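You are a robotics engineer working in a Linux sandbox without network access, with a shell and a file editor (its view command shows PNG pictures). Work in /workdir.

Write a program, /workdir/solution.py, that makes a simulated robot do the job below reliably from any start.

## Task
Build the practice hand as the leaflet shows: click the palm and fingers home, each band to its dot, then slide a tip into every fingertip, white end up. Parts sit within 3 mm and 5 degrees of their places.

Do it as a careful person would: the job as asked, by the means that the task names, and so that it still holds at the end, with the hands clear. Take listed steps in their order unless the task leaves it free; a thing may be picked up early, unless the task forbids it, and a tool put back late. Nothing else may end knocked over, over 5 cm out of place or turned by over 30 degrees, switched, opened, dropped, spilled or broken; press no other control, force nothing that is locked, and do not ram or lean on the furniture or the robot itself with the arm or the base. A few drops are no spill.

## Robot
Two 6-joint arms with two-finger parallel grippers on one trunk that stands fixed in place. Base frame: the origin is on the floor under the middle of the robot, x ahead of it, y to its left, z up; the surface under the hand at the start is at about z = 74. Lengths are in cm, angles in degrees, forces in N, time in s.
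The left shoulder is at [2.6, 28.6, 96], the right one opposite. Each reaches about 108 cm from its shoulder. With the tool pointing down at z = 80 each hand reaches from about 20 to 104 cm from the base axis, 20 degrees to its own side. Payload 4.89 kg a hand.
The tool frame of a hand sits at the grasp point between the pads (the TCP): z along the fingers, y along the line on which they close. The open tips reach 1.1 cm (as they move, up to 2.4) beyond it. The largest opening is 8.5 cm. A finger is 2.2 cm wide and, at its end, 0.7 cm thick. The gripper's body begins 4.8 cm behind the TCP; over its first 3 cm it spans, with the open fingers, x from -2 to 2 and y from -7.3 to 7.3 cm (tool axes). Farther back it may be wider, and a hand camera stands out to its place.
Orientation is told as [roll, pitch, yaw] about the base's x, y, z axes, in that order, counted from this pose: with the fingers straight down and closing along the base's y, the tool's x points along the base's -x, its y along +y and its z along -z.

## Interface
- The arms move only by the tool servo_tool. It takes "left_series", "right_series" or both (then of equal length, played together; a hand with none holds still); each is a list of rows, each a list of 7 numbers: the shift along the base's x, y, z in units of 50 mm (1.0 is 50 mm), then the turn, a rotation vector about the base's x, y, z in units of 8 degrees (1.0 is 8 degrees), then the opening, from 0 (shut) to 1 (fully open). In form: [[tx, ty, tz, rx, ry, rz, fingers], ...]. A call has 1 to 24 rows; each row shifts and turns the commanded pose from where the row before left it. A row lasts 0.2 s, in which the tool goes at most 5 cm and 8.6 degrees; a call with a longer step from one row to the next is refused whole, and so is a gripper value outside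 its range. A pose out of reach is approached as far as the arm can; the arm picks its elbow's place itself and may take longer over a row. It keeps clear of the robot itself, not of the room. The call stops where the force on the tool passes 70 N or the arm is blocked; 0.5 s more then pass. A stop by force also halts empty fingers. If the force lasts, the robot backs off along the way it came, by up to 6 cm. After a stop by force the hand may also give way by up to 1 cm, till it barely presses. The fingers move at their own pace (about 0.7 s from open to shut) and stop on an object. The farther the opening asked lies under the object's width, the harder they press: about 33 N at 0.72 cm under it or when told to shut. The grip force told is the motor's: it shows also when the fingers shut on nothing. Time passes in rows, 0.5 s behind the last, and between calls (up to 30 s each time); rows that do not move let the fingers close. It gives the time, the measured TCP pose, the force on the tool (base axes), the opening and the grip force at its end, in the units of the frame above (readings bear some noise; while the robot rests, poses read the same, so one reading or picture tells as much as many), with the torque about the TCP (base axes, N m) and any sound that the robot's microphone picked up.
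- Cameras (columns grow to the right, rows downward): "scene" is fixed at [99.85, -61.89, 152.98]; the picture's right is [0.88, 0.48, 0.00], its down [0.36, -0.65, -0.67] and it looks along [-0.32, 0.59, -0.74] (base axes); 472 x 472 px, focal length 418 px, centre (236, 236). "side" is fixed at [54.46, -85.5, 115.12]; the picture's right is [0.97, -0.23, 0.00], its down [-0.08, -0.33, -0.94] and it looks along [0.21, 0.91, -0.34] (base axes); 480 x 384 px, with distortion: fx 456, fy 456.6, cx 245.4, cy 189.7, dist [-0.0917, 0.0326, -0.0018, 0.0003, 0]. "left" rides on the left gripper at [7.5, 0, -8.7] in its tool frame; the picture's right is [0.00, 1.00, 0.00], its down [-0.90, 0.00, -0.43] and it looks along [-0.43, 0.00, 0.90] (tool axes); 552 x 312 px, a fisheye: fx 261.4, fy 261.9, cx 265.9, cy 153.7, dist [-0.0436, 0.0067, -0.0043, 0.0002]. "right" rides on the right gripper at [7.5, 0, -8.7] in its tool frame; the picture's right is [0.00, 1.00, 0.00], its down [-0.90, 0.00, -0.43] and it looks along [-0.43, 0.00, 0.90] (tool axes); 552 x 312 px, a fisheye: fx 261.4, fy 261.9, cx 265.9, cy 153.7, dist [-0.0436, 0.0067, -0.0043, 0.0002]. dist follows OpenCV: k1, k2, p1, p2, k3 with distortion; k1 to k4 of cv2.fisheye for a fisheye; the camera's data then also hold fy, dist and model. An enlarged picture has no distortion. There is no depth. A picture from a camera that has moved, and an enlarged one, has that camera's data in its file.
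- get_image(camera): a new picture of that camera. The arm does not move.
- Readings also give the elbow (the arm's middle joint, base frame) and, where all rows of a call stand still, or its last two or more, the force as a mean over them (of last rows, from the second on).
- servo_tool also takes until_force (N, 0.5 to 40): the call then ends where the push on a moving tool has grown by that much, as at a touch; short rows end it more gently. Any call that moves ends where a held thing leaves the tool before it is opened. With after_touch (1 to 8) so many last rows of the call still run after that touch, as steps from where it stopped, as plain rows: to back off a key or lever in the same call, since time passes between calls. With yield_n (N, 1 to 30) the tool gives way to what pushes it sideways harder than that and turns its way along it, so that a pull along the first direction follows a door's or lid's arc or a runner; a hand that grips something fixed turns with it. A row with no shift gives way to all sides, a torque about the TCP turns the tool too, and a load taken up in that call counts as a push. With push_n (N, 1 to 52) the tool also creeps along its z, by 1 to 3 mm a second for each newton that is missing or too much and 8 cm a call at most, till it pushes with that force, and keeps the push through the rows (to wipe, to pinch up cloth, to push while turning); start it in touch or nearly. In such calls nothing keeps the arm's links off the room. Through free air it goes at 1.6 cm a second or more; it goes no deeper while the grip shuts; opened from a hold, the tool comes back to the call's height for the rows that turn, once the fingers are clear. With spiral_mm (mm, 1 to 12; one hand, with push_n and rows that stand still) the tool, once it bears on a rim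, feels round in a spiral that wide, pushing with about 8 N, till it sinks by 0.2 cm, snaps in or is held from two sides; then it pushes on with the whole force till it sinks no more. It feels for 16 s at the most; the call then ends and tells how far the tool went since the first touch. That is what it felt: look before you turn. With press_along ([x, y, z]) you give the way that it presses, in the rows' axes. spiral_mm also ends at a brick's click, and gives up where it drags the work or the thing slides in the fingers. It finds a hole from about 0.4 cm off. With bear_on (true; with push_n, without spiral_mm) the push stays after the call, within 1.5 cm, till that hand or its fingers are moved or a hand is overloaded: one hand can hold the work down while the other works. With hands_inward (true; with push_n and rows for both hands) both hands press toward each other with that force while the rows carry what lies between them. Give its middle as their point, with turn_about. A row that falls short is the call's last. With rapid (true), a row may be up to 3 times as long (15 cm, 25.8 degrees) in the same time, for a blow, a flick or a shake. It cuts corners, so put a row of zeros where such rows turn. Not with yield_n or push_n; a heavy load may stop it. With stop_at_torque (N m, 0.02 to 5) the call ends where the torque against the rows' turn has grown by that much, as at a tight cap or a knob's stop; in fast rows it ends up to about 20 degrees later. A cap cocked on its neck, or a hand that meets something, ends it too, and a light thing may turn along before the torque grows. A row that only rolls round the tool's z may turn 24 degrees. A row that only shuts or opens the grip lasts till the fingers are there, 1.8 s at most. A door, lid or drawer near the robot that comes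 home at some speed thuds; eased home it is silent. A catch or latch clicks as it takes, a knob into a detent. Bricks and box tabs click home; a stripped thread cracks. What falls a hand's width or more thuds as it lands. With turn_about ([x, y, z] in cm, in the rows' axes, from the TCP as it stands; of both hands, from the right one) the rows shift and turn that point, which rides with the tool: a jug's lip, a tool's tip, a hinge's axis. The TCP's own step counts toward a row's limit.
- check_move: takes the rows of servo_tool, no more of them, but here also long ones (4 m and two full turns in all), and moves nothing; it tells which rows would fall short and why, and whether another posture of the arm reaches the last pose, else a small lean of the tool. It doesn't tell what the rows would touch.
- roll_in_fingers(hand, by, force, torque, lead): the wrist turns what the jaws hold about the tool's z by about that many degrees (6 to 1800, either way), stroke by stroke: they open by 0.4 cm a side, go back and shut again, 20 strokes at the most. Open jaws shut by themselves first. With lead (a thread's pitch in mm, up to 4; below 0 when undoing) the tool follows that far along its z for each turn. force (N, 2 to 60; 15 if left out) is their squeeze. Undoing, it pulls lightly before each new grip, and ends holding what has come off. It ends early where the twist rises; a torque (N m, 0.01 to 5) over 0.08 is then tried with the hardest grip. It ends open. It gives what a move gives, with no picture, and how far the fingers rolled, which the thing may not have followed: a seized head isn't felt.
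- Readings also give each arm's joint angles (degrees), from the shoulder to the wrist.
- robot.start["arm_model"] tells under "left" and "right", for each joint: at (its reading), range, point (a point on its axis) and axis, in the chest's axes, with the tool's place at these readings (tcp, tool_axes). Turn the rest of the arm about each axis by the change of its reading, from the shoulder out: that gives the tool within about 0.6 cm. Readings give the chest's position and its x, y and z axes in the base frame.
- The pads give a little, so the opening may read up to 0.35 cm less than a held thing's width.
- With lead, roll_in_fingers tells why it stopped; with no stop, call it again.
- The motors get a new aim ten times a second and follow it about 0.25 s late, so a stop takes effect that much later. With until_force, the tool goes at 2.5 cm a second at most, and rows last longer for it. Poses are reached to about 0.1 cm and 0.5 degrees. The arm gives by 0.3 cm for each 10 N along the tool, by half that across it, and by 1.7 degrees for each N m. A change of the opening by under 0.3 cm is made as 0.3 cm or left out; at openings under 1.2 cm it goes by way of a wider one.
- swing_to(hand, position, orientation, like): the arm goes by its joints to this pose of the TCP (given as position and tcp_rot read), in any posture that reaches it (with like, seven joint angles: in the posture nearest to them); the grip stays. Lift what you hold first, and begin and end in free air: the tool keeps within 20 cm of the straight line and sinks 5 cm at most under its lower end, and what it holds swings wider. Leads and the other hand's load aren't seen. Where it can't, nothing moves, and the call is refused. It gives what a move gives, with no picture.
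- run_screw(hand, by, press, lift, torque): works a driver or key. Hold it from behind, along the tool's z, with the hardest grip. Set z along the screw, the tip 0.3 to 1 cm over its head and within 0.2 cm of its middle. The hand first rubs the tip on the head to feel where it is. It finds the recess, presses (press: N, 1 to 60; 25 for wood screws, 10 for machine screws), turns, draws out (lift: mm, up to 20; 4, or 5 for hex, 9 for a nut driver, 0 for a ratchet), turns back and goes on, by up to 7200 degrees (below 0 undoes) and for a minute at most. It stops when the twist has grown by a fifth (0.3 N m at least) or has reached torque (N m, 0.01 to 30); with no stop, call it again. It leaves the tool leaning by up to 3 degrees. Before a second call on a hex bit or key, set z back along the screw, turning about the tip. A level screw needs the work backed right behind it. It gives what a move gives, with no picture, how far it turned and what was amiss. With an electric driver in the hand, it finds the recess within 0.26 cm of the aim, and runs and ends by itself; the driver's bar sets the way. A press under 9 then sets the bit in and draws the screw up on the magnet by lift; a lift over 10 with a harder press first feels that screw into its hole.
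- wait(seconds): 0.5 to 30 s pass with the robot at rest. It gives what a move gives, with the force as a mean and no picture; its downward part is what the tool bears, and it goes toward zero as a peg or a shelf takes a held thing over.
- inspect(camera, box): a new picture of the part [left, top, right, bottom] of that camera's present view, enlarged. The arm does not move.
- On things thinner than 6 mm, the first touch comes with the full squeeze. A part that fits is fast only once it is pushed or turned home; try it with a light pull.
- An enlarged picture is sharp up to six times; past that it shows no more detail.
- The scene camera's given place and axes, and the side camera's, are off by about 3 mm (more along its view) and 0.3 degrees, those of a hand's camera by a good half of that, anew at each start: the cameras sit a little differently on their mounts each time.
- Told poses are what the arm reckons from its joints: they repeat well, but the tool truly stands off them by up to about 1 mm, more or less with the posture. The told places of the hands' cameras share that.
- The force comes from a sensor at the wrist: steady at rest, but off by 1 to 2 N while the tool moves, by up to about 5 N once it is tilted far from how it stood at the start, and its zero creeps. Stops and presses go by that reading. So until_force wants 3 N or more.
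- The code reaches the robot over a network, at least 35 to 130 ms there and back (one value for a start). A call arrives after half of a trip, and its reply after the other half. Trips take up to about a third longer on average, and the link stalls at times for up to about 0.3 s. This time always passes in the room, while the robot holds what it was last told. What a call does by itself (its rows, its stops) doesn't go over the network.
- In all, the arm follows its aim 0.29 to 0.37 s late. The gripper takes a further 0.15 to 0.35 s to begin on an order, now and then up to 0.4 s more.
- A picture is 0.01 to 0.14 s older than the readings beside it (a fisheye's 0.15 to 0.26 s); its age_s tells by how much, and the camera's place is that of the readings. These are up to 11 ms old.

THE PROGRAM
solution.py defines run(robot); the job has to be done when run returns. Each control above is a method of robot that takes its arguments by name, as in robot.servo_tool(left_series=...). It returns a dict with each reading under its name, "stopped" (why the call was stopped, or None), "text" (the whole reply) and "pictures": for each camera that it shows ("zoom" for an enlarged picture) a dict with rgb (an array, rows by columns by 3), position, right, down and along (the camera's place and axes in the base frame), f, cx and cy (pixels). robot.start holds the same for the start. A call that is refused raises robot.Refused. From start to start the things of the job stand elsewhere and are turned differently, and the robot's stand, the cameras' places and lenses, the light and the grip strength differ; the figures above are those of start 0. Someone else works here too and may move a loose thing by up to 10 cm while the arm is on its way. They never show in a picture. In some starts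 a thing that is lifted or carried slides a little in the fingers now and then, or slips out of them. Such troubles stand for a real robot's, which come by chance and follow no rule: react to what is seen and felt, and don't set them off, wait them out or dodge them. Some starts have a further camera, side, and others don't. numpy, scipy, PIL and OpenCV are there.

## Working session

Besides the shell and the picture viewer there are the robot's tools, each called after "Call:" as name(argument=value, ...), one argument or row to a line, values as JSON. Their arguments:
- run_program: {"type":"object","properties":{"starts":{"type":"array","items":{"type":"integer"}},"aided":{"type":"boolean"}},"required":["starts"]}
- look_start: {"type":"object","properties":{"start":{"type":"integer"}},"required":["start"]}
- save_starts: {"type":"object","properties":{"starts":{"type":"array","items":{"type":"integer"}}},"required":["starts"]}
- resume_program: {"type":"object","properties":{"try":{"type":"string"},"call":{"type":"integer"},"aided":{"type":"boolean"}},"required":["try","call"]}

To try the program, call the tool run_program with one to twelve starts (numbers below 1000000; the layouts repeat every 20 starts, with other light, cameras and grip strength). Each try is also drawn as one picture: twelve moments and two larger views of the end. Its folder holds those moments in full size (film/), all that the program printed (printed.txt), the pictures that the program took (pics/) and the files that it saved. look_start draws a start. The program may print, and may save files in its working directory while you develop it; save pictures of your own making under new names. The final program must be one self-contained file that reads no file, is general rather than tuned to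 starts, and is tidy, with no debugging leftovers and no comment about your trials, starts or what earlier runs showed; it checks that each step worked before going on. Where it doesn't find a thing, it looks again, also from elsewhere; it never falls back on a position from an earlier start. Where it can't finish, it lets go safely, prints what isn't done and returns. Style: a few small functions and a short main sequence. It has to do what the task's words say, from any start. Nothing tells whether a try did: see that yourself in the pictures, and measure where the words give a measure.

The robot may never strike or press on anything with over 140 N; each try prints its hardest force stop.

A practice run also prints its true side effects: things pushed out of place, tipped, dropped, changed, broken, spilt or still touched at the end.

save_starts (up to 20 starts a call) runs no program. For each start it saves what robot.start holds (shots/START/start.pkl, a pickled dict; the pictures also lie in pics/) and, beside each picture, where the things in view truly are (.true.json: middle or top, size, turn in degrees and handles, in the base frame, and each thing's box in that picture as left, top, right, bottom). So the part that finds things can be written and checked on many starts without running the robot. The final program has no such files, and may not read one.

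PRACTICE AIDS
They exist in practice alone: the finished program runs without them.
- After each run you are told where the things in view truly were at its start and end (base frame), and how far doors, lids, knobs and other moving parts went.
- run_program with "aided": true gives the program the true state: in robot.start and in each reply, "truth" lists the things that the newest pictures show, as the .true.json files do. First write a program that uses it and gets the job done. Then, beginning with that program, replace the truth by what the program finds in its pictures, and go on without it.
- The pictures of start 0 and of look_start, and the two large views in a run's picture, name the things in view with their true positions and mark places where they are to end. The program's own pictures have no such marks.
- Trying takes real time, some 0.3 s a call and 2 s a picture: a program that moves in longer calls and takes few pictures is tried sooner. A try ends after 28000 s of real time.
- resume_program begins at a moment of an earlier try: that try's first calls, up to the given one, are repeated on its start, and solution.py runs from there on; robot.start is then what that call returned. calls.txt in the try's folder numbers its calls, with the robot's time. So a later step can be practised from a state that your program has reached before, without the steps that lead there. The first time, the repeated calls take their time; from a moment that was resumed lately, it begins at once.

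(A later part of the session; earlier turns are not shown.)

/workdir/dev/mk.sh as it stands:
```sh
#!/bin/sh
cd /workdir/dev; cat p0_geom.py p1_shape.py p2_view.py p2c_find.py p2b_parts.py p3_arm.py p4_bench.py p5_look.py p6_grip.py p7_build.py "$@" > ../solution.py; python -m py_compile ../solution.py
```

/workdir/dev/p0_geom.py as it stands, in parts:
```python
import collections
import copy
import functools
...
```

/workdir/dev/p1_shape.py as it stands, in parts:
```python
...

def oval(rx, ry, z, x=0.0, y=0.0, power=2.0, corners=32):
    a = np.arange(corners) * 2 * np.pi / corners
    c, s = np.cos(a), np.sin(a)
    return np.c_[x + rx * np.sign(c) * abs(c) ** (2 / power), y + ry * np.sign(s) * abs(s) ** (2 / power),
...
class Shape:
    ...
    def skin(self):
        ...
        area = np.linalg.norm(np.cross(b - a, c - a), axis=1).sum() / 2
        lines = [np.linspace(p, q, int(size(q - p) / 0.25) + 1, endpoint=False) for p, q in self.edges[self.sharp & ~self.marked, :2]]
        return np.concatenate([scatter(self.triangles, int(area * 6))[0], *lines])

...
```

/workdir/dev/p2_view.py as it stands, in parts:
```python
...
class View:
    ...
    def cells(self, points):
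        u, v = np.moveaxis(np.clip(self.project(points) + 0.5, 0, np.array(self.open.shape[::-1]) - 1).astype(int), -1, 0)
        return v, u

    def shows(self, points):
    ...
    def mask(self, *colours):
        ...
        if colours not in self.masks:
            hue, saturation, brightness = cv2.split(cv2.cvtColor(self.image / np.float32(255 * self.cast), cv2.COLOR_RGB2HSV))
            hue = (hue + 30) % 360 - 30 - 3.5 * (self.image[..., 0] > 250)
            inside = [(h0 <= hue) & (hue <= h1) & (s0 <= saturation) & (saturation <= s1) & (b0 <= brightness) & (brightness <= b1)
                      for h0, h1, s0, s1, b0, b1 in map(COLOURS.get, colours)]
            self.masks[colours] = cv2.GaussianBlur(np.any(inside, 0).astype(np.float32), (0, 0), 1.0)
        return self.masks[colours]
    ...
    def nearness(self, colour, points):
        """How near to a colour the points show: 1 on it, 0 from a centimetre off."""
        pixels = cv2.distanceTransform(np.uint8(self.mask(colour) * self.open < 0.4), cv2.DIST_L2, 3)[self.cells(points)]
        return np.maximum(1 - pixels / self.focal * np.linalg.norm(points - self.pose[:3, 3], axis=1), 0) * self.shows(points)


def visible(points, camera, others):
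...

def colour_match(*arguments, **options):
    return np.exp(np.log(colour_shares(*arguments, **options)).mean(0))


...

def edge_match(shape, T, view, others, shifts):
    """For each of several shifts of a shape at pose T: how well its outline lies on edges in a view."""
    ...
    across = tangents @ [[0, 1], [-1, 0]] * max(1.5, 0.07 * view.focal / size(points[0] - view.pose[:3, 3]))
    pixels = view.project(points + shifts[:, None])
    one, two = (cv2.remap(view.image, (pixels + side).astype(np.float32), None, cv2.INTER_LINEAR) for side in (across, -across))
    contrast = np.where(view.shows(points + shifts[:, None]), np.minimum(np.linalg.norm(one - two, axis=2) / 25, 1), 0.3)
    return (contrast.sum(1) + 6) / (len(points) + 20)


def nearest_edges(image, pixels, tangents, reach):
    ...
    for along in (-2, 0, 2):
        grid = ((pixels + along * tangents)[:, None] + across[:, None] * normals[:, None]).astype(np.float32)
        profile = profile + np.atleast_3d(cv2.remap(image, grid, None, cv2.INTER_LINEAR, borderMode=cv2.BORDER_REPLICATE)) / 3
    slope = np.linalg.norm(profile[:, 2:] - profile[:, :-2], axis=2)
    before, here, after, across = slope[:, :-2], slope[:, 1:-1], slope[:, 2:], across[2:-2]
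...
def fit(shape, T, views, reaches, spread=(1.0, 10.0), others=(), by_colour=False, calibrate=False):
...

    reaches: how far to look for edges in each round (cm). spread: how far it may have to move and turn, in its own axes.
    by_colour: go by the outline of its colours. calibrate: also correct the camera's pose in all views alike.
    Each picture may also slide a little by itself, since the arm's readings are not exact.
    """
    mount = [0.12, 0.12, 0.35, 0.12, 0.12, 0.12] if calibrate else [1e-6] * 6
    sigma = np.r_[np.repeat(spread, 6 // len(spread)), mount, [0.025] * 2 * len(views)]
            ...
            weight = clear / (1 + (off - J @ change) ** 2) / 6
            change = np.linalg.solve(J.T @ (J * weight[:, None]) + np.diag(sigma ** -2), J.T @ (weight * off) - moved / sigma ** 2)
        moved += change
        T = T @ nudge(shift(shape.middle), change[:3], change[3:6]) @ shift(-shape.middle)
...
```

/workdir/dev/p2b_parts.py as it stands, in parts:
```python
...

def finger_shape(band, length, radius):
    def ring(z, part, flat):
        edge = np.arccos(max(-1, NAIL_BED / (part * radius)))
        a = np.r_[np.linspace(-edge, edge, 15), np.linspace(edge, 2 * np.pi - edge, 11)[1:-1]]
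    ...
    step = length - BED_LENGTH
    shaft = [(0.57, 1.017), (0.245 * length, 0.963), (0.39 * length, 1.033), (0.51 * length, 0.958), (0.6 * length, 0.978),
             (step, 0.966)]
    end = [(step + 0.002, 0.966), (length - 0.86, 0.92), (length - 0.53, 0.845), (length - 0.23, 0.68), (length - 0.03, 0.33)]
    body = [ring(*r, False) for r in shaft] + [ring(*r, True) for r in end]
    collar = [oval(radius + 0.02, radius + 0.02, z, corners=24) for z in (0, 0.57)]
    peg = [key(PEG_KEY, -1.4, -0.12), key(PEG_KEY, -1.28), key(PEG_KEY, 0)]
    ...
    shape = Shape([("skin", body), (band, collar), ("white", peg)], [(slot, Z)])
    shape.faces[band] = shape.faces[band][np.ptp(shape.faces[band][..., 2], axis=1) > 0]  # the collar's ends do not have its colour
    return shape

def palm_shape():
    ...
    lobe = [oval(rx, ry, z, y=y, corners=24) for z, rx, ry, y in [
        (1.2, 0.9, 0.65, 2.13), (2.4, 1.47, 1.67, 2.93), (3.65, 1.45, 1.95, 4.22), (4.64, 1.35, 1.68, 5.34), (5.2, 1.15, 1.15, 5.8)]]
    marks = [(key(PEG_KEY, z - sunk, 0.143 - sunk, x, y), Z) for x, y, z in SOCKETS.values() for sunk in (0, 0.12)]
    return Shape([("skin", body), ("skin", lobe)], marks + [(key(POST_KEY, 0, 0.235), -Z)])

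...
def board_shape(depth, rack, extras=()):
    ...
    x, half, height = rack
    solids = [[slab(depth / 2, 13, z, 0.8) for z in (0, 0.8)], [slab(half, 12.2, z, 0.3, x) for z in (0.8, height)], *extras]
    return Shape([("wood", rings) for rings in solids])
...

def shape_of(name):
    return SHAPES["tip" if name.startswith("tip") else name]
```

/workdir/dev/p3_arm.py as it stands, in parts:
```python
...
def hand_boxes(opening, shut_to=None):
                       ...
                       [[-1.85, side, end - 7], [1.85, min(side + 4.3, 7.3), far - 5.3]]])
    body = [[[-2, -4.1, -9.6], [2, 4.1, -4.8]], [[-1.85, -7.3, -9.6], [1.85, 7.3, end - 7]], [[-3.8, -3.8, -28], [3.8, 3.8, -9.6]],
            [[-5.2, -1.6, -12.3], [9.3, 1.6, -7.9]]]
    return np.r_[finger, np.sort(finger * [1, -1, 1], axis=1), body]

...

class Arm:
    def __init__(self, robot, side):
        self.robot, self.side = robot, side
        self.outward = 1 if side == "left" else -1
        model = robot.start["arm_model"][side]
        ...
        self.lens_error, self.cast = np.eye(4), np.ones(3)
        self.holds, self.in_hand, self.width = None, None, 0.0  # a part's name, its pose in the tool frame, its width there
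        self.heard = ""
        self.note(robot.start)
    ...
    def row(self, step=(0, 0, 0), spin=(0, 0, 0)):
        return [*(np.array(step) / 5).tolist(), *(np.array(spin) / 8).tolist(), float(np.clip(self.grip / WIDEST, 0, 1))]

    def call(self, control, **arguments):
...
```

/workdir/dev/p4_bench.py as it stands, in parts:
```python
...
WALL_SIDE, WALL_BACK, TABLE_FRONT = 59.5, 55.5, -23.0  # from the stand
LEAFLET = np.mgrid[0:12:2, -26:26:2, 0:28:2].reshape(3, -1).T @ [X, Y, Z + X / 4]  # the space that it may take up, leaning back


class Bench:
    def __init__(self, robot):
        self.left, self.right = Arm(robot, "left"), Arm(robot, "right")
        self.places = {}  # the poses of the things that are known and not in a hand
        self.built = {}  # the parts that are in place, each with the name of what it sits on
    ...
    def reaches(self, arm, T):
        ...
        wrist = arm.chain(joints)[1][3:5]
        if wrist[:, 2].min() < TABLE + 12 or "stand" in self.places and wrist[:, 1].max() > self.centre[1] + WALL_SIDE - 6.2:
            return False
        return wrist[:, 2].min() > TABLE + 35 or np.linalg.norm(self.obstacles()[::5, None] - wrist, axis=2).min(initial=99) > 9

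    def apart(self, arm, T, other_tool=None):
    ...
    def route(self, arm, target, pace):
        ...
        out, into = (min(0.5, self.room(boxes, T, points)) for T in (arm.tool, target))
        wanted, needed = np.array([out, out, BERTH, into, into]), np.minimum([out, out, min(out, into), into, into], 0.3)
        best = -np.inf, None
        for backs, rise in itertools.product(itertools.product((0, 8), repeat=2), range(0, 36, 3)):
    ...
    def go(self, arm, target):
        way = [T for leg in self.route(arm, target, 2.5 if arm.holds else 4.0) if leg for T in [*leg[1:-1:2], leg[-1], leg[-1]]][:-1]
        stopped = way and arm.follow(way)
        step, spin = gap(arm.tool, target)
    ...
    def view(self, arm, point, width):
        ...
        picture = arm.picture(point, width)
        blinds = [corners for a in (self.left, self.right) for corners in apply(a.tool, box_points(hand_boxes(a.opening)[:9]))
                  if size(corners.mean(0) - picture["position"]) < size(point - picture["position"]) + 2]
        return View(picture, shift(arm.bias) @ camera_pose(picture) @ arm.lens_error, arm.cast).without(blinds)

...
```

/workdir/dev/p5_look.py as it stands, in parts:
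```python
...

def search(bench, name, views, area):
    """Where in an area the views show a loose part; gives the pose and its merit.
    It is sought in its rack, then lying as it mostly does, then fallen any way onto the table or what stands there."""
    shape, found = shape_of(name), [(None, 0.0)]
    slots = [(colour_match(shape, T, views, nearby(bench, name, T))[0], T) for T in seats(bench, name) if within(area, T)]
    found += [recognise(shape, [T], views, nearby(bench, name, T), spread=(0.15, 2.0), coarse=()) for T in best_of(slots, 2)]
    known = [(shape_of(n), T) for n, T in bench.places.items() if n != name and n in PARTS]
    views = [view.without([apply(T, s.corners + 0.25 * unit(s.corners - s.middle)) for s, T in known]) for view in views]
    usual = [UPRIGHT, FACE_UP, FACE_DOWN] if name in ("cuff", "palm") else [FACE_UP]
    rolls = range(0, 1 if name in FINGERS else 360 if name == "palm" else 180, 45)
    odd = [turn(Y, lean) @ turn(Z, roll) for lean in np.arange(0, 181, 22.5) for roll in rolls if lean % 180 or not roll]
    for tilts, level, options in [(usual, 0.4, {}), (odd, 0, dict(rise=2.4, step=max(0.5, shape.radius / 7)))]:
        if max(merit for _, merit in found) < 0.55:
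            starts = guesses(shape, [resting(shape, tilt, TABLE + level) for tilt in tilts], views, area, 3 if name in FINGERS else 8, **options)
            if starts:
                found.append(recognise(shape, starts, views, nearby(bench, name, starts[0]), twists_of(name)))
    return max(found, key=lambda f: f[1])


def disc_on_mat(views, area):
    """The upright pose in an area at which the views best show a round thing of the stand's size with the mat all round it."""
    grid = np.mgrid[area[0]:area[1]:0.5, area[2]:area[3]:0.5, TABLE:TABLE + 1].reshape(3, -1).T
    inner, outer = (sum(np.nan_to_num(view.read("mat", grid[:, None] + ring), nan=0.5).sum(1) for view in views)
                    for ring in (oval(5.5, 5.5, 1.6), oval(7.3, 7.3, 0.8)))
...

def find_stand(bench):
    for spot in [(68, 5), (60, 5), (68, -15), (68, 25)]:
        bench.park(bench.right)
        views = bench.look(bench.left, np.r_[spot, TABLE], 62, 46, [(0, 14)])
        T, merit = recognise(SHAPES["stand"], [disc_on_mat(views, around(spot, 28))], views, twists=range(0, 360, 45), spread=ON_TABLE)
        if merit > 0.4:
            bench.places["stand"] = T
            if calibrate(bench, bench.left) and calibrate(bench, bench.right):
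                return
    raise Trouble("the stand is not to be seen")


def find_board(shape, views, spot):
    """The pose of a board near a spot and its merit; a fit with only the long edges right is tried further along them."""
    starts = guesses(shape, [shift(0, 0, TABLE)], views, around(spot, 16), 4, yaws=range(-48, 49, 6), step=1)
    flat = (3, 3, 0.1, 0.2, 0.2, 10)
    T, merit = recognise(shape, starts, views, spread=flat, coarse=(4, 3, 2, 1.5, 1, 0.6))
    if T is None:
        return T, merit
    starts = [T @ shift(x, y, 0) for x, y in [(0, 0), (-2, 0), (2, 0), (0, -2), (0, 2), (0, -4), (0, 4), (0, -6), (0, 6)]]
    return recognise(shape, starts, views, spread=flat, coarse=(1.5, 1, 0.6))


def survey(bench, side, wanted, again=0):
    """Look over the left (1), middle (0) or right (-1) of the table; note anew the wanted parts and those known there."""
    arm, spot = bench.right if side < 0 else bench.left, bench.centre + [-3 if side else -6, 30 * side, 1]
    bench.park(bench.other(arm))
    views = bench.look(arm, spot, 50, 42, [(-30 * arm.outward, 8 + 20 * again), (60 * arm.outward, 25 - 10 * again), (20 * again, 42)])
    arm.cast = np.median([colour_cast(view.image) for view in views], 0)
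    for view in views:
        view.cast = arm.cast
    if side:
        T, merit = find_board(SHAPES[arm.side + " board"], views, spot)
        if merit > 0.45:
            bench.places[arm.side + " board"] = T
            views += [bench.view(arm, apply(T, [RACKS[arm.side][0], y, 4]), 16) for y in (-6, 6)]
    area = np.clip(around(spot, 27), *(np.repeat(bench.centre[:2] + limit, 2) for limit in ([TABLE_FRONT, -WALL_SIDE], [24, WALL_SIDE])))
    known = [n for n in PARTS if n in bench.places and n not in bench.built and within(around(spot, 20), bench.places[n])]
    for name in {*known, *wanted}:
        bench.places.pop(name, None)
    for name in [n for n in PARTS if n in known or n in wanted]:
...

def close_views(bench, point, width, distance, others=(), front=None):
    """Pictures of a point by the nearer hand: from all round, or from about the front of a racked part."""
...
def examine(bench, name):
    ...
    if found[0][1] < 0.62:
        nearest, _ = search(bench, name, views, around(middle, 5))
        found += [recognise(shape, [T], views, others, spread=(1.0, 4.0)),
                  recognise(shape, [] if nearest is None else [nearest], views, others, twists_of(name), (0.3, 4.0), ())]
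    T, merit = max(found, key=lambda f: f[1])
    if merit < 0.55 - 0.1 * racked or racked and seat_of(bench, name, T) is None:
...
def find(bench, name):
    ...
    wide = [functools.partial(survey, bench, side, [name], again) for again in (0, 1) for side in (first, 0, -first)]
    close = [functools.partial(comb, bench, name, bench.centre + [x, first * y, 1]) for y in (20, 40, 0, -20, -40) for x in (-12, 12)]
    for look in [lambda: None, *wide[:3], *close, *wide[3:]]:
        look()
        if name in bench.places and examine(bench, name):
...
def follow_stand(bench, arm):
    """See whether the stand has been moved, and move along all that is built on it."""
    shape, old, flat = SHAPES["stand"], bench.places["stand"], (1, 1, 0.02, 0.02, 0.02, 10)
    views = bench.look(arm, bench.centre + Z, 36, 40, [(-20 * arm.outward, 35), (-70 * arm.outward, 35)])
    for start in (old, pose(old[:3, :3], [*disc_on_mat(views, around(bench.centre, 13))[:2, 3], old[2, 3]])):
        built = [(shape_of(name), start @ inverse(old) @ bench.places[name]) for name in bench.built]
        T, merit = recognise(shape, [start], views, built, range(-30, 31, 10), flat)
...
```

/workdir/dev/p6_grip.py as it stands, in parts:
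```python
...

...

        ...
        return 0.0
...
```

```bash
cd /workdir/dev && for m in black yapf autopep8 ruff pycodestyle pyflakes; do python -c "import $m" 2>/dev/null && echo $m; done; mkdir -p bak && cp p[0-7]*.py bak/ && python - <<'E'
from ed import *
# ---- hand edits that also read better
sub('p0_geom.py','import collections\n','''"""Builds the practice hand: cuff, palm, fingers and tips.

Parts are found by fitting their shapes to the hand cameras' pictures. Each is picked up, passed between the hands
until one has a grip that can build it in, lined up by both cameras, pushed home by force and then looked at.
"""
import collections
''')
sub('p1_shape.py','''        lines = [np.linspace(p, q, int(size(q - p) / 0.25) + 1, endpoint=False) for p, q in self.edges[self.sharp & ~self.marked, :2]]
''','''        ridges = self.edges[self.sharp & ~self.marked, :2]
        lines = [np.linspace(p, q, int(size(q - p) / 0.25) + 1, endpoint=False) for p, q in ridges]
''')
sub('p2_view.py','''        u, v = np.moveaxis(np.clip(self.project(points) + 0.5, 0, np.array(self.open.shape[::-1]) - 1).astype(int), -1, 0)
        return v, u
''','''        pixels = np.clip(self.project(points) + 0.5, 0, np.array(self.open.shape[::-1]) - 1).astype(int)
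        return pixels[..., 1], pixels[..., 0]
''')
sub('p2_view.py','''            hue, saturation, brightness = cv2.split(cv2.cvtColor(self.image / np.float32(255 * self.cast), cv2.COLOR_RGB2HSV))
            hue = (hue + 30) % 360 - 30 - 3.5 * (self.image[..., 0] > 250)
            inside = [(h0 <= hue) & (hue <= h1) & (s0 <= saturation) & (saturation <= s1) & (b0 <= brightness) & (brightness <= b1)
                      for h0, h1, s0, s1, b0, b1 in map(COLOURS.get, colours)]
''','''            hsv = cv2.cvtColor(self.image / np.float32(255 * self.cast), cv2.COLOR_RGB2HSV)
            hsv[..., 0] = (hsv[..., 0] + 30) % 360 - 30 - 3.5 * (self.image[..., 0] > 250)  # glare makes things yellower
            inside = [cv2.inRange(hsv, COLOURS[colour][::2], COLOURS[colour][1::2]) for colour in colours]
''')
sub('p2_view.py','''        pixels = cv2.distanceTransform(np.uint8(self.mask(colour) * self.open < 0.4), cv2.DIST_L2, 3)[self.cells(points)]
        return np.maximum(1 - pixels / self.focal * np.linalg.norm(points - self.pose[:3, 3], axis=1), 0) * self.shows(points)
''','''        pixels = cv2.distanceTransform(np.uint8(self.mask(colour) * self.open < 0.4), cv2.DIST_L2, 3)
        off = pixels[self.cells(points)] / self.focal * np.linalg.norm(points - self.pose[:3, 3], axis=1)
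        return np.maximum(1 - off, 0) * self.shows(points)
''')
sub('p2_view.py','''    pixels = view.project(points + shifts[:, None])
    one, two = (cv2.remap(view.image, (pixels + side).astype(np.float32), None, cv2.INTER_LINEAR) for side in (across, -across))
    contrast = np.where(view.shows(points + shifts[:, None]), np.minimum(np.linalg.norm(one - two, axis=2) / 25, 1), 0.3)
    return (contrast.sum(1) + 6) / (len(points) + 20)
''','''    shifted = points + shifts[:, None]
    one, two = (sample(view.image, view.project(shifted) + side) for side in (across, -across))
    contrast = np.where(view.shows(shifted), np.minimum(np.linalg.norm(one - two, axis=2) / 25, 1), 0.3)
    return (contrast.sum(1) + 6) / (len(points) + 20)
''')
sub('p2_view.py','''        grid = ((pixels + along * tangents)[:, None] + across[:, None] * normals[:, None]).astype(np.float32)
        profile = profile + np.atleast_3d(cv2.remap(image, grid, None, cv2.INTER_LINEAR, borderMode=cv2.BORDER_REPLICATE)) / 3
''','''        profile += sample(image, (pixels + along * tangents)[:, None] + across[:, None] * normals[:, None]) / 3
''')
sub('p2_view.py','''def edge_match(''','''def sample(image, pixels):
    """An image's values at a grid of pixels."""
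    values = cv2.remap(image, pixels.astype(np.float32), None, cv2.INTER_LINEAR, borderMode=cv2.BORDER_REPLICATE)
    return np.atleast_3d(values)


def edge_match(''')
sub('p2_view.py','''    reaches: how far to look for edges in each round (cm). spread: how far it may have to move and turn, in its own axes.
    by_colour: go by the outline of its colours. calibrate: also correct the camera's pose in all views alike.
''','''    reaches: how far to look for edges in each round (cm).
    spread: how far it may have to move and turn, in its own axes.
    by_colour: go by the outline of its colours.
    calibrate: also correct the camera's pose in all views alike.
''')
sub('p2_view.py','''            change = np.linalg.solve(J.T @ (J * weight[:, None]) + np.diag(sigma ** -2), J.T @ (weight * off) - moved / sigma ** 2)
''','''            stiffness = J.T @ (J * weight[:, None]) + np.diag(sigma ** -2)
            change = np.linalg.solve(stiffness, J.T @ (weight * off) - moved / sigma ** 2)
''')
sub('p2b_parts.py','''    shaft = [(0.57, 1.017), (0.245 * length, 0.963), (0.39 * length, 1.033), (0.51 * length, 0.958), (0.6 * length, 0.978),
             (step, 0.966)]
    end = [(step + 0.002, 0.966), (length - 0.86, 0.92), (length - 0.53, 0.845), (length - 0.23, 0.68), (length - 0.03, 0.33)]
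''','''    shaft = [(0.57, 1.017), (0.245 * length, 0.963), (0.39 * length, 1.033), (0.51 * length, 0.958),
             (0.6 * length, 0.978), (step, 0.966)]
    end = [(step + 0.002, 0.966), (length - 0.86, 0.92), (length - 0.53, 0.845), (length - 0.23, 0.68),
           (length - 0.03, 0.33)]
''')
sub('p2b_parts.py','''    shape.faces[band] = shape.faces[band][np.ptp(shape.faces[band][..., 2], axis=1) > 0]  # the collar's ends do not have its colour
''','''    upright = np.ptp(shape.faces[band][..., 2], axis=1) > 0
    shape.faces[band] = shape.faces[band][upright]  # the collar's ends do not have its colour
''')
sub('p2b_parts.py','''        (1.2, 0.9, 0.65, 2.13), (2.4, 1.47, 1.67, 2.93), (3.65, 1.45, 1.95, 4.22), (4.64, 1.35, 1.68, 5.34), (5.2, 1.15, 1.15, 5.8)]]
''','''        (1.2, 0.9, 0.65, 2.13), (2.4, 1.47, 1.67, 2.93), (3.65, 1.45, 1.95, 4.22), (4.64, 1.35, 1.68, 5.34),
        (5.2, 1.15, 1.15, 5.8)]]
''')
between('p2b_parts.py','''    solids = [[slab(depth''','def shape_of','''    plate, rail = [slab(depth / 2, 13, z, 0.8) for z in (0, 0.8)], [slab(half, 12.2, z, 0.3, x) for z in (0.8, height)]
    return Shape([("wood", rings) for rings in (plate, rail, *extras)])


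PALM_PEG = [key((2.7, 1.62, 1.73), z, grow, 5, -4) for z, grow in [(0.8, 0), (2.4, 0), (2.6, -0.2)]]
SHAPES = {"stand": stand_shape(), "cuff": cuff_shape(), "palm": palm_shape(), "tip": tip_shape(),
          "left board": board_shape(19.95, (-5.48, 1.6, 2.37), [PALM_PEG]),
          "right board": board_shape(10.95, (0, 1.2, 2.17)),
          **{name: finger_shape(*sizes) for name, sizes in FINGERS.items()}}


''')
sub('p3_arm.py','''    body = [[[-2, -4.1, -9.6], [2, 4.1, -4.8]], [[-1.85, -7.3, -9.6], [1.85, 7.3, end - 7]], [[-3.8, -3.8, -28], [3.8, 3.8, -9.6]],
            [[-5.2, -1.6, -12.3], [9.3, 1.6, -7.9]]]
''','''    body = [[[-2, -4.1, -9.6], [2, 4.1, -4.8]], [[-1.85, -7.3, -9.6], [1.85, 7.3, end - 7]],
            [[-3.8, -3.8, -28], [3.8, 3.8, -9.6]], [[-5.2, -1.6, -12.3], [9.3, 1.6, -7.9]]]
''')
sub('p3_arm.py','''        self.holds, self.in_hand, self.width = None, None, 0.0  # a part's name, its pose in the tool frame, its width there
''','''        self.holds = None  # the name of the part in the jaws
        self.in_hand, self.width = None, 0.0  # its pose in the tool frame, and its width between the pads
''')
sub('p3_arm.py','''        return [*(np.array(step) / 5).tolist(), *(np.array(spin) / 8).tolist(), float(np.clip(self.grip / WIDEST, 0, 1))]
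''','''        return np.r_[np.array(step) / 5, np.array(spin) / 8, np.clip(self.grip / WIDEST, 0, 1)].tolist()
''')
sub('p3_arm.py','''class Arm:
''','''class Arm:
    """One arm: its readings, its reach, its moves and its camera."""

''')
sub('p4_bench.py','''LEAFLET = np.mgrid[0:12:2, -26:26:2, 0:28:2].reshape(3, -1).T @ [X, Y, Z + X / 4]  # the space that it may take up, leaning back
''','''LEAFLET = np.mgrid[0:12:2, -26:26:2, 0:28:2].reshape(3, -1).T @ [X, Y, Z + X / 4]  # the space that it may take up
''')
sub('p4_bench.py','''class Bench:
''','''class Bench:
    """Both arms and the things on the table."""

''')
sub('p4_bench.py','''        if wrist[:, 2].min() < TABLE + 12 or "stand" in self.places and wrist[:, 1].max() > self.centre[1] + WALL_SIDE - 6.2:
            return False
        return wrist[:, 2].min() > TABLE + 35 or np.linalg.norm(self.obstacles()[::5, None] - wrist, axis=2).min(initial=99) > 9
''','''        height = wrist[:, 2].min() - TABLE
        if height < 12 or "stand" in self.places and wrist[:, 1].max() > self.centre[1] + WALL_SIDE - 6.2:
            return False
        return height > 35 or np.linalg.norm(self.obstacles()[::5, None] - wrist, axis=2).min(initial=99) > 9
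''')
sub('p4_bench.py','''        wanted, needed = np.array([out, out, BERTH, into, into]), np.minimum([out, out, min(out, into), into, into], 0.3)
''','''        wanted = np.array([out, out, BERTH, into, into])
        needed = np.minimum([out, out, min(out, into), into, into], 0.3)
''')
sub('p4_bench.py','''        way = [T for leg in self.route(arm, target, 2.5 if arm.holds else 4.0) if leg for T in [*leg[1:-1:2], leg[-1], leg[-1]]][:-1]
''','''        """Take a hand to a pose, round what is in the way."""
        legs = self.route(arm, target, 2.5 if arm.holds else 4.0)
        way = [T for leg in legs if leg for T in [*leg[1:-1:2], leg[-1], leg[-1]]][:-1]
''')
sub('p4_bench.py','''        blinds = [corners for a in (self.left, self.right) for corners in apply(a.tool, box_points(hand_boxes(a.opening)[:9]))
                  if size(corners.mean(0) - picture["position"]) < size(point - picture["position"]) + 2]
''','''        hands = np.concatenate([apply(a.tool, box_points(hand_boxes(a.opening)[:9])) for a in (self.left, self.right)])
        blinds = [box for box in hands if size(box.mean(0) - picture["position"]) < size(point - picture["position"]) + 2]
''')
E
```

```text
(no output)
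```

```bash
cd /workdir/dev && python - <<'E'
from ed import *
f='p5_look.py'
between(f,'def search(','def disc_on_mat','''def search(bench, name, views, area):
    """Where in an area the views show a loose part; gives the pose and its merit.
    It is sought in its rack, then lying as it mostly does, then fallen any way onto the table or what stands there."""
    shape, found = shape_of(name), [(None, 0.0)]
    slots = [T for T in seats(bench, name) if within(area, T)]
    for T in best_of([(colour_match(shape, T, views, nearby(bench, name, T))[0], T) for T in slots], 2):
        found.append(recognise(shape, [T], views, nearby(bench, name, T), spread=(0.15, 2.0), coarse=()))
    known = [(shape_of(n), T) for n, T in bench.places.items() if n != name and n in PARTS]
    covered = [apply(T, other.corners + 0.25 * unit(other.corners - other.middle)) for other, T in known]
    views = [view.without(covered) for view in views]
    usual = [UPRIGHT, FACE_UP, FACE_DOWN] if name in ("cuff", "palm") else [FACE_UP]
    rolls = range(0, 1 if name in FINGERS else 360 if name == "palm" else 180, 45)
    odd = [turn(Y, lean) @ turn(Z, roll) for lean in np.arange(9) * 22.5 for roll in rolls if lean % 180 or not roll]
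    for tilts, level, options in [(usual, 0.4, {}), (odd, 0, dict(rise=2.4, step=max(0.5, shape.radius / 7)))]:
        if max(merit for _, merit in found) < 0.55:
            rests = [resting(shape, tilt, TABLE + level) for tilt in tilts]
            starts = guesses(shape, rests, views, area, 3 if name in FINGERS else 8, **options)
            if starts:
                found.append(recognise(shape, starts, views, nearby(bench, name, starts[0]), twists_of(name)))
    return max(found, key=lambda f: f[1])


''')
sub(f,'''    """The upright pose in an area at which the views best show a round thing of the stand's size with the mat all round it."""''',
'''    """The upright pose in an area at which the views best show a disc of the stand's size with the mat all round it."""''')
between(f,'def find_stand(','def close_views','''def find_stand(bench):
    """Find the stand from high above, and set both hands' cameras right by it."""
    for spot in [(68, 5), (60, 5), (68, -15), (68, 25)]:
        bench.park(bench.right)
        views = bench.look(bench.left, np.r_[spot, TABLE], 62, 46, [(0, 14)])
        disc = disc_on_mat(views, around(spot, 28))
        T, merit = recognise(SHAPES["stand"], [disc], views, twists=range(0, 360, 45), spread=ON_TABLE)
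        if merit > 0.4:
            bench.places["stand"] = T
            if calibrate(bench, bench.left) and calibrate(bench, bench.right):
                return
    raise Trouble("the stand is not to be seen")


def find_board(shape, views, spot):
    """The pose of a board near a spot, and its merit. A fit with only some edges right is tried further along them."""
    starts = guesses(shape, [shift(0, 0, TABLE)], views, around(spot, 16), 4, yaws=range(-48, 49, 6), step=1)
    spread = (3, 3, *ON_TABLE[2:])
    T, merit = recognise(shape, starts, views, spread=spread, coarse=(4, 3, 2, 1.5, 1, 0.6))
    if T is None:
        return T, merit
    starts = [T @ shift(0, y, 0) for y in range(-6, 7, 2)] + [T @ shift(x, 0, 0) for x in (-2, 2)]
    return recognise(shape, starts, views, spread=spread, coarse=(1.5, 1, 0.6))


def survey(bench, side, wanted, again=0):
    """Look over the table's left (1), middle (0) or right (-1); note anew the wanted parts and those known there."""
    arm, spot = bench.right if side < 0 else bench.left, bench.centre + [-3 if side else -6, 30 * side, 1]
    bench.park(bench.other(arm))
    wishes = [(-30 * arm.outward, 8 + 20 * again), (60 * arm.outward, 25 - 10 * again), (20 * again, 42)]
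    views = bench.look(arm, spot, 50, 42, wishes)
    arm.cast = np.median([colour_cast(view.image) for view in views], 0)
    for view in views:
        view.cast = arm.cast
    if side:
        T, merit = find_board(SHAPES[arm.side + " board"], views, spot)
        if merit > 0.45:
            bench.places[arm.side + " board"] = T
            views += [bench.view(arm, apply(T, [RACKS[arm.side][0], y, 4]), 16) for y in (-6, 6)]
    low, high = (np.repeat(bench.centre[:2] + corner, 2) for corner in ([TABLE_FRONT, -WALL_SIDE], [24, WALL_SIDE]))
    known = [n for n, T in bench.places.items() if n not in bench.built and within(around(spot, 20), T)]
    names = [name for name in PARTS if name in known or name in wanted]
    for name in names:
        bench.places.pop(name, None)
    for name in names:
        T, merit = search(bench, name, views, np.clip(around(spot, 27), low, high))
        if merit > 0.4:
            bench.places[name] = T


''')
sub(f,'''        nearest, _ = search(bench, name, views, around(middle, 5))
        found += [recognise(shape, [T], views, others, spread=(1.0, 4.0)),
                  recognise(shape, [] if nearest is None else [nearest], views, others, twists_of(name), (0.3, 4.0), ())]
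''','''        found += [recognise(shape, [T], views, others, spread=(1.0, 4.0)), search(bench, name, views, around(middle, 5))]
        if found[-1][1] > 0:
            found.append(recognise(shape, [found[-1][0]], views, others, twists_of(name), (0.3, 4.0), ()))
''')
sub(f,'''    close = [functools.partial(comb, bench, name, bench.centre + [x, first * y, 1]) for y in (20, 40, 0, -20, -40) for x in (-12, 12)]
''','''    close = [functools.partial(comb, bench, name, bench.centre + [x, first * y, 1])
             for y in (20, 40, 0, -20, -40) for x in (-12, 12)]
''')
sub(f,'''    shape, old, flat = SHAPES["stand"], bench.places["stand"], (1, 1, 0.02, 0.02, 0.02, 10)
''','''    old, twists, spread = bench.places["stand"], range(-30, 31, 10), (1, 1, 0.02, 0.02, 0.02, 10)
''')
sub(f,'recognise(shape, [start], views, built, range(-30, 31, 10), flat)','recognise(SHAPES["stand"], [start], views, built, twists, spread)')
sub(f,'''recognise(SHAPES["palm"], [T @ palm], views, twists=range(-30, 31, 10), spread=flat, coarse=())[0] @ inverse(palm)''','''recognise(SHAPES["palm"], [T @ palm], views, (), twists, spread, coarse=())[0] @ inverse(palm)''')

f='p6_grip.py'
between(f,'STANDOFF, AHEAD','def goal_of','''STANDOFF = 5.0  # how far from its grip an open hand looks at a part
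AHEAD = 6.0  # how far before its place a held part is looked at


def grip_family(frames, width, depths, builds, tilts=(0,), slides=(0,), margins=(1.4, 0.7)):
    """Grips round frames, each frame with its cost: z is the way in, y the way that the jaws close."""
    grips, ways = [], itertools.product(frames, depths, tilts, slides, margins, (0, 180))
    for (frame, cost), depth, tilt, slide, margin, flip in ways:
        tool = frame @ turn(Y, tilt) @ shift(slide, 0, depth - pad_reach(width)) @ turn(Z, flip)
        cost += 0.25 * abs(depths[0] - depth) + 0.004 * abs(tilt) + 0.1 * abs(slide) + 0.1 * (margins[0] - margin)
        grips.append(Grip(tool, width, min(WIDEST, width + margin), cost, builds))
    return grips


def above(z, y=0.0):
    return shift(0, y, z) @ turn(Z, 90) @ DOWN


def beside(z, roll):
    return shift(0, 0, z) @ turn(Z, roll) @ turn(Y, 90)


def cuff_grips():
    rims = [(beside(1.1, roll) @ turn(Z, 90), 0) for roll in range(0, 360, 90)]
    grips = grip_family(rims, 2.2, (-0.5, -1.0), False)
    for builds, frame in [(True, above(1.1)), (False, above(1.1) @ turn(X, 180))]:
        grips += grip_family([(frame, 0)], 4.6, (0.75, 0.4, 0.1), builds, (0, 20, -20), (0, 0.5, -0.5))
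        grips += grip_family([(frame @ turn(Z, 90), 0.2)], 6.0, (0.75, 0.4, 0.1), builds, (0, 20, -20))
    return grips


def palm_grips():
    top = [(above(7.6, y), 0.1 * abs(y - 0.3)) for y in (0.3, -1.2, 1.8)]
    wrist = [(beside(z, side + roll), 0.008 * abs(roll) + 0.5 * (0.1 - z))
             for side in (0, 180) for roll in range(-30, 31, 10) for z in (0.1, -0.2)]
    return (grip_family(top, 2.9, (1.0,), True, (0, 20, -20), margins=(1.7, 1.0))
            + grip_family(wrist, 5.25, (1.0, 0.6, 0.3), False, (0, 20, -20), margins=(1.2, 0.6)))


def finger_grips(length, radius):
    top, rolls = above(length - BED_LENGTH), range(0, 360, 10)
    shaft = [(beside(z, roll), 0.05 * (z - 1.2)) for roll in rolls for z in (1.2, 0.42 * length)]
    grips = grip_family([(top, 0)], 1.94 * radius, (1.7, 1.2), True, (0, 12, -12), (0, 0.3, -0.3))
    grips += grip_family([(top @ turn(Z, roll), 0.3) for roll in range(30, 180, 30)], 1.94 * radius, (1.7,), False)
    grips += grip_family(shaft, 2.04 * radius, (0.7, 0.45, 0.25), False, (0, 25, -25))
    grips += grip_family([(shift(0, 0, -0.7) @ turn(Z, 90), 0.2)], PEG_KEY[2], (0.45,), False, margins=(1.4,))
    if length + 1.4 < WIDEST - 1:
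        ends = [(beside(length / 2 - 0.7, roll) @ turn(Z, 90), 0) for roll in rolls]
        grips += grip_family(ends, length + 1.37, (0.65,), False, slides=(0, 0.4, -0.4, 0.7, -0.7), margins=(1.4,))
    return grips


def tip_grips():
    edges, faces = [(beside(1.0, side), 0) for side in (0, 180)], [(beside(0.6, side), 0.1) for side in (90, 270)]
    # lying flat, a tip is caught only by the corners of leaning pads; level pads ride up over it
    corners = [(beside(z, side) @ turn(Y, lean) @ shift(np.copysign(1.1, lean), 0, 0),
                0.2 + 0.004 * abs(lean) + 0.1 * abs(z - 1.2))
               for z in (0.6, 1.2, 1.8) for side in (0, 180) for lean in (20, -20, 35, -35)]
    return (grip_family([(above(4.0), 0)], 0.17, (1.1, 0.8), True, (0, 10, -10, 20, -20), (0, 0.35, -0.35), (1.15,))
            + grip_family(edges, 1.1, (0.9,), False, margins=(1.2,))
            + grip_family(faces, 0.17, (0.25,), False, (0, 15, -15), margins=(1.15,))
            + grip_family(corners, 1.1, (0.3,), False, margins=(1.1, 0.5)))


@functools.cache
def grips_of(name):
    """The grips that fit on a part. Those from above, by its front and back, can build it in."""
    grips = (cuff_grips() if name == "cuff" else palm_grips() if name == "palm"
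             else finger_grips(*FINGERS[name][1:]) if name in FINGERS else tip_grips())
    skin = shape_of(name).skin
    return [g for g in grips if box_gap(hand_boxes(g.opening), g.tool, skin) > 0.12
            and box_gap(hand_boxes(g.width), g.tool, skin) > -0.16]


''')
sub(f,'''    """How well a hand can set a part in its place when it holds it so (tool: its pose in the part's frame); 0 if not at all.
''','''    """How well a hand can set a part in its place, given its pose in the part's frame; 0 if not at all.
''')
sub(f,'''    if room <= 0.1 * spare or angle(tool[:3, 2], -Z) > 45 or not all(bench.reaches(arm, shift(spare, 0, spare) @ T) for T in (high, front)):
''','''    if (room <= 0.1 * spare or angle(tool[:3, 2], -Z) > 45
            or not all(bench.reaches(arm, shift(spare, 0, spare) @ T) for T in (high, front))):
''')
sub(f,'''    ranked, passable = [], 0
    for merit, g in sorted(((min(room, 0.5) - g.cost, g) for g, room in zip(grips, rooms) if room > 0.1), key=lambda r: -r[0]):
''','''    fitting = [(min(room, 0.5) - g.cost, g) for g, room in zip(grips, rooms) if room > 0.1]
    ranked, passable = [], 0
    for merit, g in sorted(fitting, key=lambda r: -r[0]):
''')
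sub(f,'''    rooms = [min(bench.room(hand_boxes(g.opening, g.width), raised @ g.tool @ shift(0, 0, -back), points) for back in (0, 2.5))
             if angle''','''    rooms = [min(bench.room(hand_boxes(g.opening, g.width), raised @ g.tool @ shift(0, 0, -back), points)
                 for back in (0, 2.5))
             if angle''')
between(f,'def ways_out',None,'''def ways_out(bench, skin, points, lengths):
    """Level steps that would bring a part (points on it) into the open and nearer to the middle, the best first."""
    walls, scored = KDTree(points[points[:, 2] > skin[:, 2].min() + 0.4]), []
    for bearing in range(0, 360, 15):
        way = turn(Z, bearing)[:3, 0]
        crowding = [np.mean(np.maximum(1 - walls.query(skin[::3] + k * way)[0] / 3.5, 0) ** 2) for k in range(7)]
        for length in lengths:
            x, y, _ = skin.mean(0) + length * way - bench.centre
            if x > TABLE_FRONT + 4:
                cost = crowding[length] + 2 * max(crowding[:length + 1]) + 0.003 * (2 * length + np.hypot(x + 12, y))
                scored.append((-cost, length * way))
    return best_of(scored, 50)


def shoves(bench, name):
    """Ways (arm, pose of the shut hand, step) to shove a part into the open, the best first.
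    The hand drags a tip by its top and pushes other parts from behind."""
    place, shape, points, boxes = bench.places[name], shape_of(name), bench.obstacles(but=[name]), hand_boxes(0)
    skin = apply(place, shape.skin)
    middle, points = skin.mean(0), points[np.linalg.norm(points - skin[0], axis=1) < 35]
    low = middle - 0.5 * (middle[2] - skin[:, 2].min()) * Z
    arms = (bench.left, bench.right) if middle[1] > bench.centre[1] - 8 else (bench.right, bench.left)
    for step in ways_out(bench, skin, points, (1, 2) if name in TIPS else (2, 4, 6)):
        for lean, aside, yaw in itertools.product((0, 30), (0, 0.25, -0.25), range(0, 360, 30)):
            T = turn(Z, heading(step) + yaw) @ turn(Y, lean) @ DOWN @ shift(1.1 * (lean > 0), 0, -pad_reach(0))
            if name in TIPS:
                T = shift(apply(place, [0, 0, 2 + 4 * aside]) + (0.1 + 0.45 * abs(place[2, 1])) * Z) @ T
            else:
                T = shift(low + aside * shape.radius * np.cross(Z, unit(step))) @ T
                while box_gap(boxes, T, skin) < 0.3:
                    T = shift(-0.4 * unit(step)) @ T
                if box_gap(boxes[[0, 4]], shift(step / 2) @ T, skin) > 0:  # the pads would not get to it
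                    continue
            stops = [shift(0, 0, 3) @ T, T, shift(step / 2) @ T, shift(step) @ T]
            if all(bench.room(boxes, stop, points) > 0.05 + 0.1 * (name not in TIPS) for stop in stops):
                yield from ((arm, T, step) for arm in arms if all(bench.reaches(arm, stop) for stop in stops)
                            and bench.apart(arm, T, bench.other(arm).parking))
''')

f='p7_build.py'
sub(f,'''    """The pose in the hand of a plate that is held by its faces: midway between the dark pads in the hand's own view."""''','''    """The pose in the hand of a plate held by its faces: midway between the dark pads in the hand's own view."""''')
sub(f,'''        T, shifts = arm.tool @ shift(1.5 * Z) @ turn(Y, swing) @ shift(-1.5 * Z) @ arm.in_hand, slides @ arm.tool[:3, :3].T
''','''        T = arm.tool @ shift(1.5 * Z) @ turn(Y, swing) @ shift(-1.5 * Z) @ arm.in_hand
''')
sub(f,'''    slides, tries = np.mgrid[-1.2:1.21:0.12, 0:1, -1.2:1.7:0.12].reshape(3, -1).T, []
''','''    slides = np.mgrid[-1.2:1.21:0.12, 0:1, -1.2:1.7:0.12].reshape(3, -1).T
    shifts, tries = slides @ arm.tool[:3, :3].T, []
''')
sub(f,'''    slid, slid_merit = recognise(shape, slipped_poses(arm, shape, views, others), views, others, twists, spread, coarse=())
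''','''    starts = slipped_poses(arm, shape, views, others)
    slid, slid_merit = recognise(shape, starts, views, others, twists, spread, coarse=())
''')
sub(f,'''    if arrived:
        arm.set_grip(grip.width - 0.27 if name in TIPS and grip.width > 1 else 0)  # a hard squeeze on its edges flicks a tip away
''','''    if arrived:  # a hard squeeze on its edges would flick a tip away
        arm.set_grip(grip.width - 0.27 if name in TIPS and grip.width > 1 else 0)
''')
sub(f,'''    if racked and sideways(SHAPES["right board"], bench.places["right board"], bench.view(arm, T[:3, 3], 14), ())[1] < 0.35:
        creep(arm, shift(0, 0, -4) @ arm.tool, 4)
        let_go(arm)
        raise Trouble("its board comes up with it")
''','''    if racked:
        _, merit = sideways(SHAPES["right board"], bench.places["right board"], bench.view(arm, T[:3, 3], 14), ())
        if merit < 0.35:
            creep(arm, shift(0, 0, -4) @ arm.tool, 4)
            let_go(arm)
            raise Trouble("its board comes up with it")
''')
sub(f,'''        T = shift(bench.centre[0] - before, bench.centre[1] / 2 - aside, TABLE + height) @ turn(Z, yaw) @ turn(Y, pitch) @ level
''','''        spot = shift(bench.centre[0] - before, bench.centre[1] / 2 - aside, TABLE + height)
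        T = spot @ turn(Z, yaw) @ turn(Y, pitch) @ level
''')
sub(f,'''    if not bench.aim(observer, mouth, 34, (-(45, 25, 65)[attempt % 3] * observer.outward, 65), nearby(bench, name, goal)):
''','''    bearing = -(45, 25, 65)[attempt % 3] * observer.outward
    if not bench.aim(observer, mouth, 34, (bearing, 65), nearby(bench, name, goal)):
''')
sub(f,'''        T, merit = recognise(shape, [goal @ shift(0, 0, z) for z in (0, 0.4, 0.8)], views, others, spread=(0.2, 2.0), coarse=())
''','''        starts = [goal @ shift(0, 0, z) for z in (0, 0.4, 0.8)]
        T, merit = recognise(shape, starts, views, others, spread=(0.2, 2.0), coarse=())
''')
E
./mk.sh; awk 'length>120{print FILENAME": "FNR": "$0}' p[0-7]*.py
cat > t_eq.py <<'E'
import numpy as np, pickle
def load(d):
    g={}
    for f in ('p0_geom','p1_shape','p2_view','p2c_find','p2b_parts','p3_arm','p4_bench','p5_look','p6_grip','p7_build'): exec(open(f'{d}/{f}.py').read(),g)
    return g
A,B=load('bak'),load('.')
for n in A['PARTS'][:8]:
    a,b=A['grips_of'](n),B['grips_of'](n); print(n,len(a),len(b),all(np.allclose(x.tool,y.tool) and np.allclose(x[1:],y[1:]) for x,y in zip(a,b)),end=' | ')
print(all(np.allclose(A['SHAPES'][k].skin,B['SHAPES'][k].skin) for k in A['SHAPES']))
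for run,n in [('035_start122',139),('035_start154',40),('035_start154',70),('035_start150',97),('035_start143',8)]:
    d=pickle.load(open(f'/workdir/runs/{run}/v{n:03d}.pkl','rb')); out=[]
    for G in (A,B):
        vs=[]
        for v in d['views']:
            w=G['View'].__new__(G['View']); w.__dict__.update(v); w.image=w.image.astype(np.float32); w.masks={}; vs.append(w)
        sh=G['SHAPES'][d['name']]
        T,m=G['recognise'](sh,d['starts'],vs)
        out.append((T,m,np.array([vs[0].mask(c) for c in G['COLOURS']]),G['edge_match'](sh,T,vs[0],(),np.eye(3)*.1),vs[0].nearness('skin',G['apply'](T,sh.corners*1.5))))
    print([float(np.abs(np.array(x)-y).max().round(4)) for x,y in zip(*out)],np.abs(out[0][2]-out[1][2]).mean())
E
python t_eq.py
```

```text
p2_view.py: 75:             hsv[..., 0] = (hsv[..., 0] + 30) % 360 - 30 - 3.5 * (self.image[..., 0] > 250)  # glare makes things yellower
p4_bench.py: 100:         blinds = [box for box in hands if size(box.mean(0) - picture["position"]) < size(point - picture["position"]) + 2]
p5_look.py: 192:         found += [recognise(shape, [T], views, others, spread=(1.0, 4.0)), search(bench, name, views, around(middle, 5))]
palm 898 898 True | cuff 320 320 True | thumb 3046 3046 True | index 2686 2686 True | middle 2686 2686 True | ring 2686 2686 True | little 3046 3046 True | tip 1 172 172 True | True
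[0.0, 0.0, 0.0, 0.0, 0.0] 0.0
[0.0, 0.0, 0.0, 0.0, 0.0] 0.0
[0.0, 0.0, 0.0, 0.0, 0.0] 0.0
[0.0, 0.0, 0.0, 0.0, 0.0] 0.0
[0.0, 0.0, 0.0, 0.0, 0.0] 0.0
```

```bash
cd /workdir/dev && python - <<'E'
from ed import *
sub('p2_view.py','''  # glare makes things yellower''','''  # glare turns it yellow''')
sub('p4_bench.py','''        blinds = [box for box in hands if size(box.mean(0) - picture["position"]) < size(point - picture["position"]) + 2]
''','''        eye = np.array(picture["position"])
        blinds = [box for box in hands if size(box.mean(0) - eye) < size(point - eye) + 2]
''')
sub('p5_look.py','''        found += [recognise(shape, [T], views, others, spread=(1.0, 4.0)), search(bench, name, views, around(middle, 5))]
''','''        found.append(recognise(shape, [T], views, others, spread=(1.0, 4.0)))
        found.append(search(bench, name, views, around(middle, 5)))
''')
sub('p7_build.py','''def let_go(arm, back=STANDOFF):
''','''def let_go(arm, back=STANDOFF):
    """Open the jaws a little and draw them off."""
''')
sub('p7_build.py','''def push(arm, force, **options):
    arm.play([arm.row()] * 8, push_n=force, press_along=[0, 0, -1], **options)
''','''def push(arm, force):
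    arm.play([arm.row()] * 8, push_n=force, press_along=[0, 0, -1])
''')
sub('p2_view.py','''def colour_match(*arguments, **options):
''','''def colour_match(*arguments, **options):
    """The colour shares as one figure for each shift."""
''')
sub('p2b_parts.py','''def finger_shape(band, length, radius):
''','''def finger_shape(band, length, radius):
    """A finger with its keyed peg, its coloured collar, and the flat nail bed with the slot at its foot."""
''')
sub('p1_shape.py','''def oval(rx, ry, z, x=0.0, y=0.0, power=2.0, corners=32):
''','''def oval(rx, ry, z, x=0.0, y=0.0, power=2.0, corners=32):
    """An ellipse; a higher power makes it squarer."""
''')
E
./mk.sh; awk 'length>120{print FILENAME": "FNR": "$0}' p[0-7]*.py; grep -n "print\|#" ../solution.py | cut -c1-150; cp ../solution.py final_a.py
```

```text
16:# ---------------------------------------------------------------- poses (4 x 4, cm)
78:# ---------------------------------------------------------------- shapes
194:# ---------------------------------------------------------------- pictures
196:COLOURS = {  # hue from, to; saturation from, to; brightness from, to
262:        if colours == ("gloss",):  # it looks anything from black to white, but never like the mat
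266:            hsv[..., 0] = (hsv[..., 0] + 30) % 360 - 30 - 3.5 * (self.image[..., 0] > 250)  # glare turns it yellow
429:# ---------------------------------------------------------------- the kit (cm; z up as built, the front faces -x)
435:           "ring": ("blue", 7.6, 0.875), "little": ("purple", 6.0, 0.85)}  # band, length, radius
438:TIP_ORDER = ["thumb", "little", "index", "ring", "middle"]  # the lowest first, so that no tip stands in the way
473:    shape.faces[band] = shape.faces[band][upright]  # the collar's ends do not have its colour
514:# ---------------------------------------------------------------- arms
517:WIDEST, TABLE = 8.5, 74.0  # the jaws' largest opening, the table's height
568:        self.bias = np.zeros(3)  # brings this arm's readings in line with the other's
570:        self.holds = None  # the name of the part in the jaws
571:        self.in_hand, self.width = None, 0.0  # its pose in the tool frame, and its width between the pads
706:# ---------------------------------------------------------------- the bench: what stands where, and moving among it
708:BERTH = 2.5  # how far a travelling hand stays from things
709:WALL_SIDE, WALL_BACK, TABLE_FRONT = 59.5, 55.5, -23.0  # from the stand
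710:LEAFLET = np.mgrid[0:12:2, -26:26:2, 0:28:2].reshape(3, -1).T @ [X, Y, Z + X / 4]  # the space that it may take up
718:        self.places = {}  # the poses of the things that are known and not in a hand
719:        self.built = {}  # the parts that are in place, each with the name of what it sits on
720:        self.depth = 18.0  # how far behind the stand the leaflet begins at the earliest
835:# ---------------------------------------------------------------- finding things
840:ON_TABLE = (1, 1, 0.1, 0.2, 0.2, 10)  # the spread of a fit for a thing that stands flat
841:RACKS = {"left": (-5.48, 2.4), "right": (0.05, 1.0)}  # x and z of the seats on each board
928:    for _ in range(2):  # which way the stand faces shows clearly only once the views agree
1032:    if name == "cuff":  # its faces differ only by the lead-in of the hole
1065:        if "palm" in bench.built:  # it hides the post, and tells the turn better than the disc
1072:# ---------------------------------------------------------------- grips
1074:Grip = collections.namedtuple("Grip", "tool width opening cost builds")  # tool: its pose in the part's frame
1075:STANDOFF = 5.0  # how far from its grip an open hand looks at a part
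1076:AHEAD = 6.0  # how far before its place a held part is looked at
1129:    # lying flat, a tip is caught only by the corners of leaning pads; level pads ride up over it
1256:                if box_gap(boxes[[0, 4]], shift(step / 2) @ T, skin) > 0:  # the pads would not get to it
1264:# ---------------------------------------------------------------- picking up and handing over
1362:    if arrived:  # a hard squeeze on its edges would flick a tip away
1473:# ---------------------------------------------------------------- building in
1539:    bed = 0.15 * (name in TIPS)  # a tip comes down just off the nail bed and then slides along it
1589:# ---------------------------------------------------------------- the job
1640:            print(f"{name}: {trouble}")
1652:            print(trouble)
1666:        print(f"{trouble}; not done:", ", ".join(name for name in PARTS if name not in bench.built))
```

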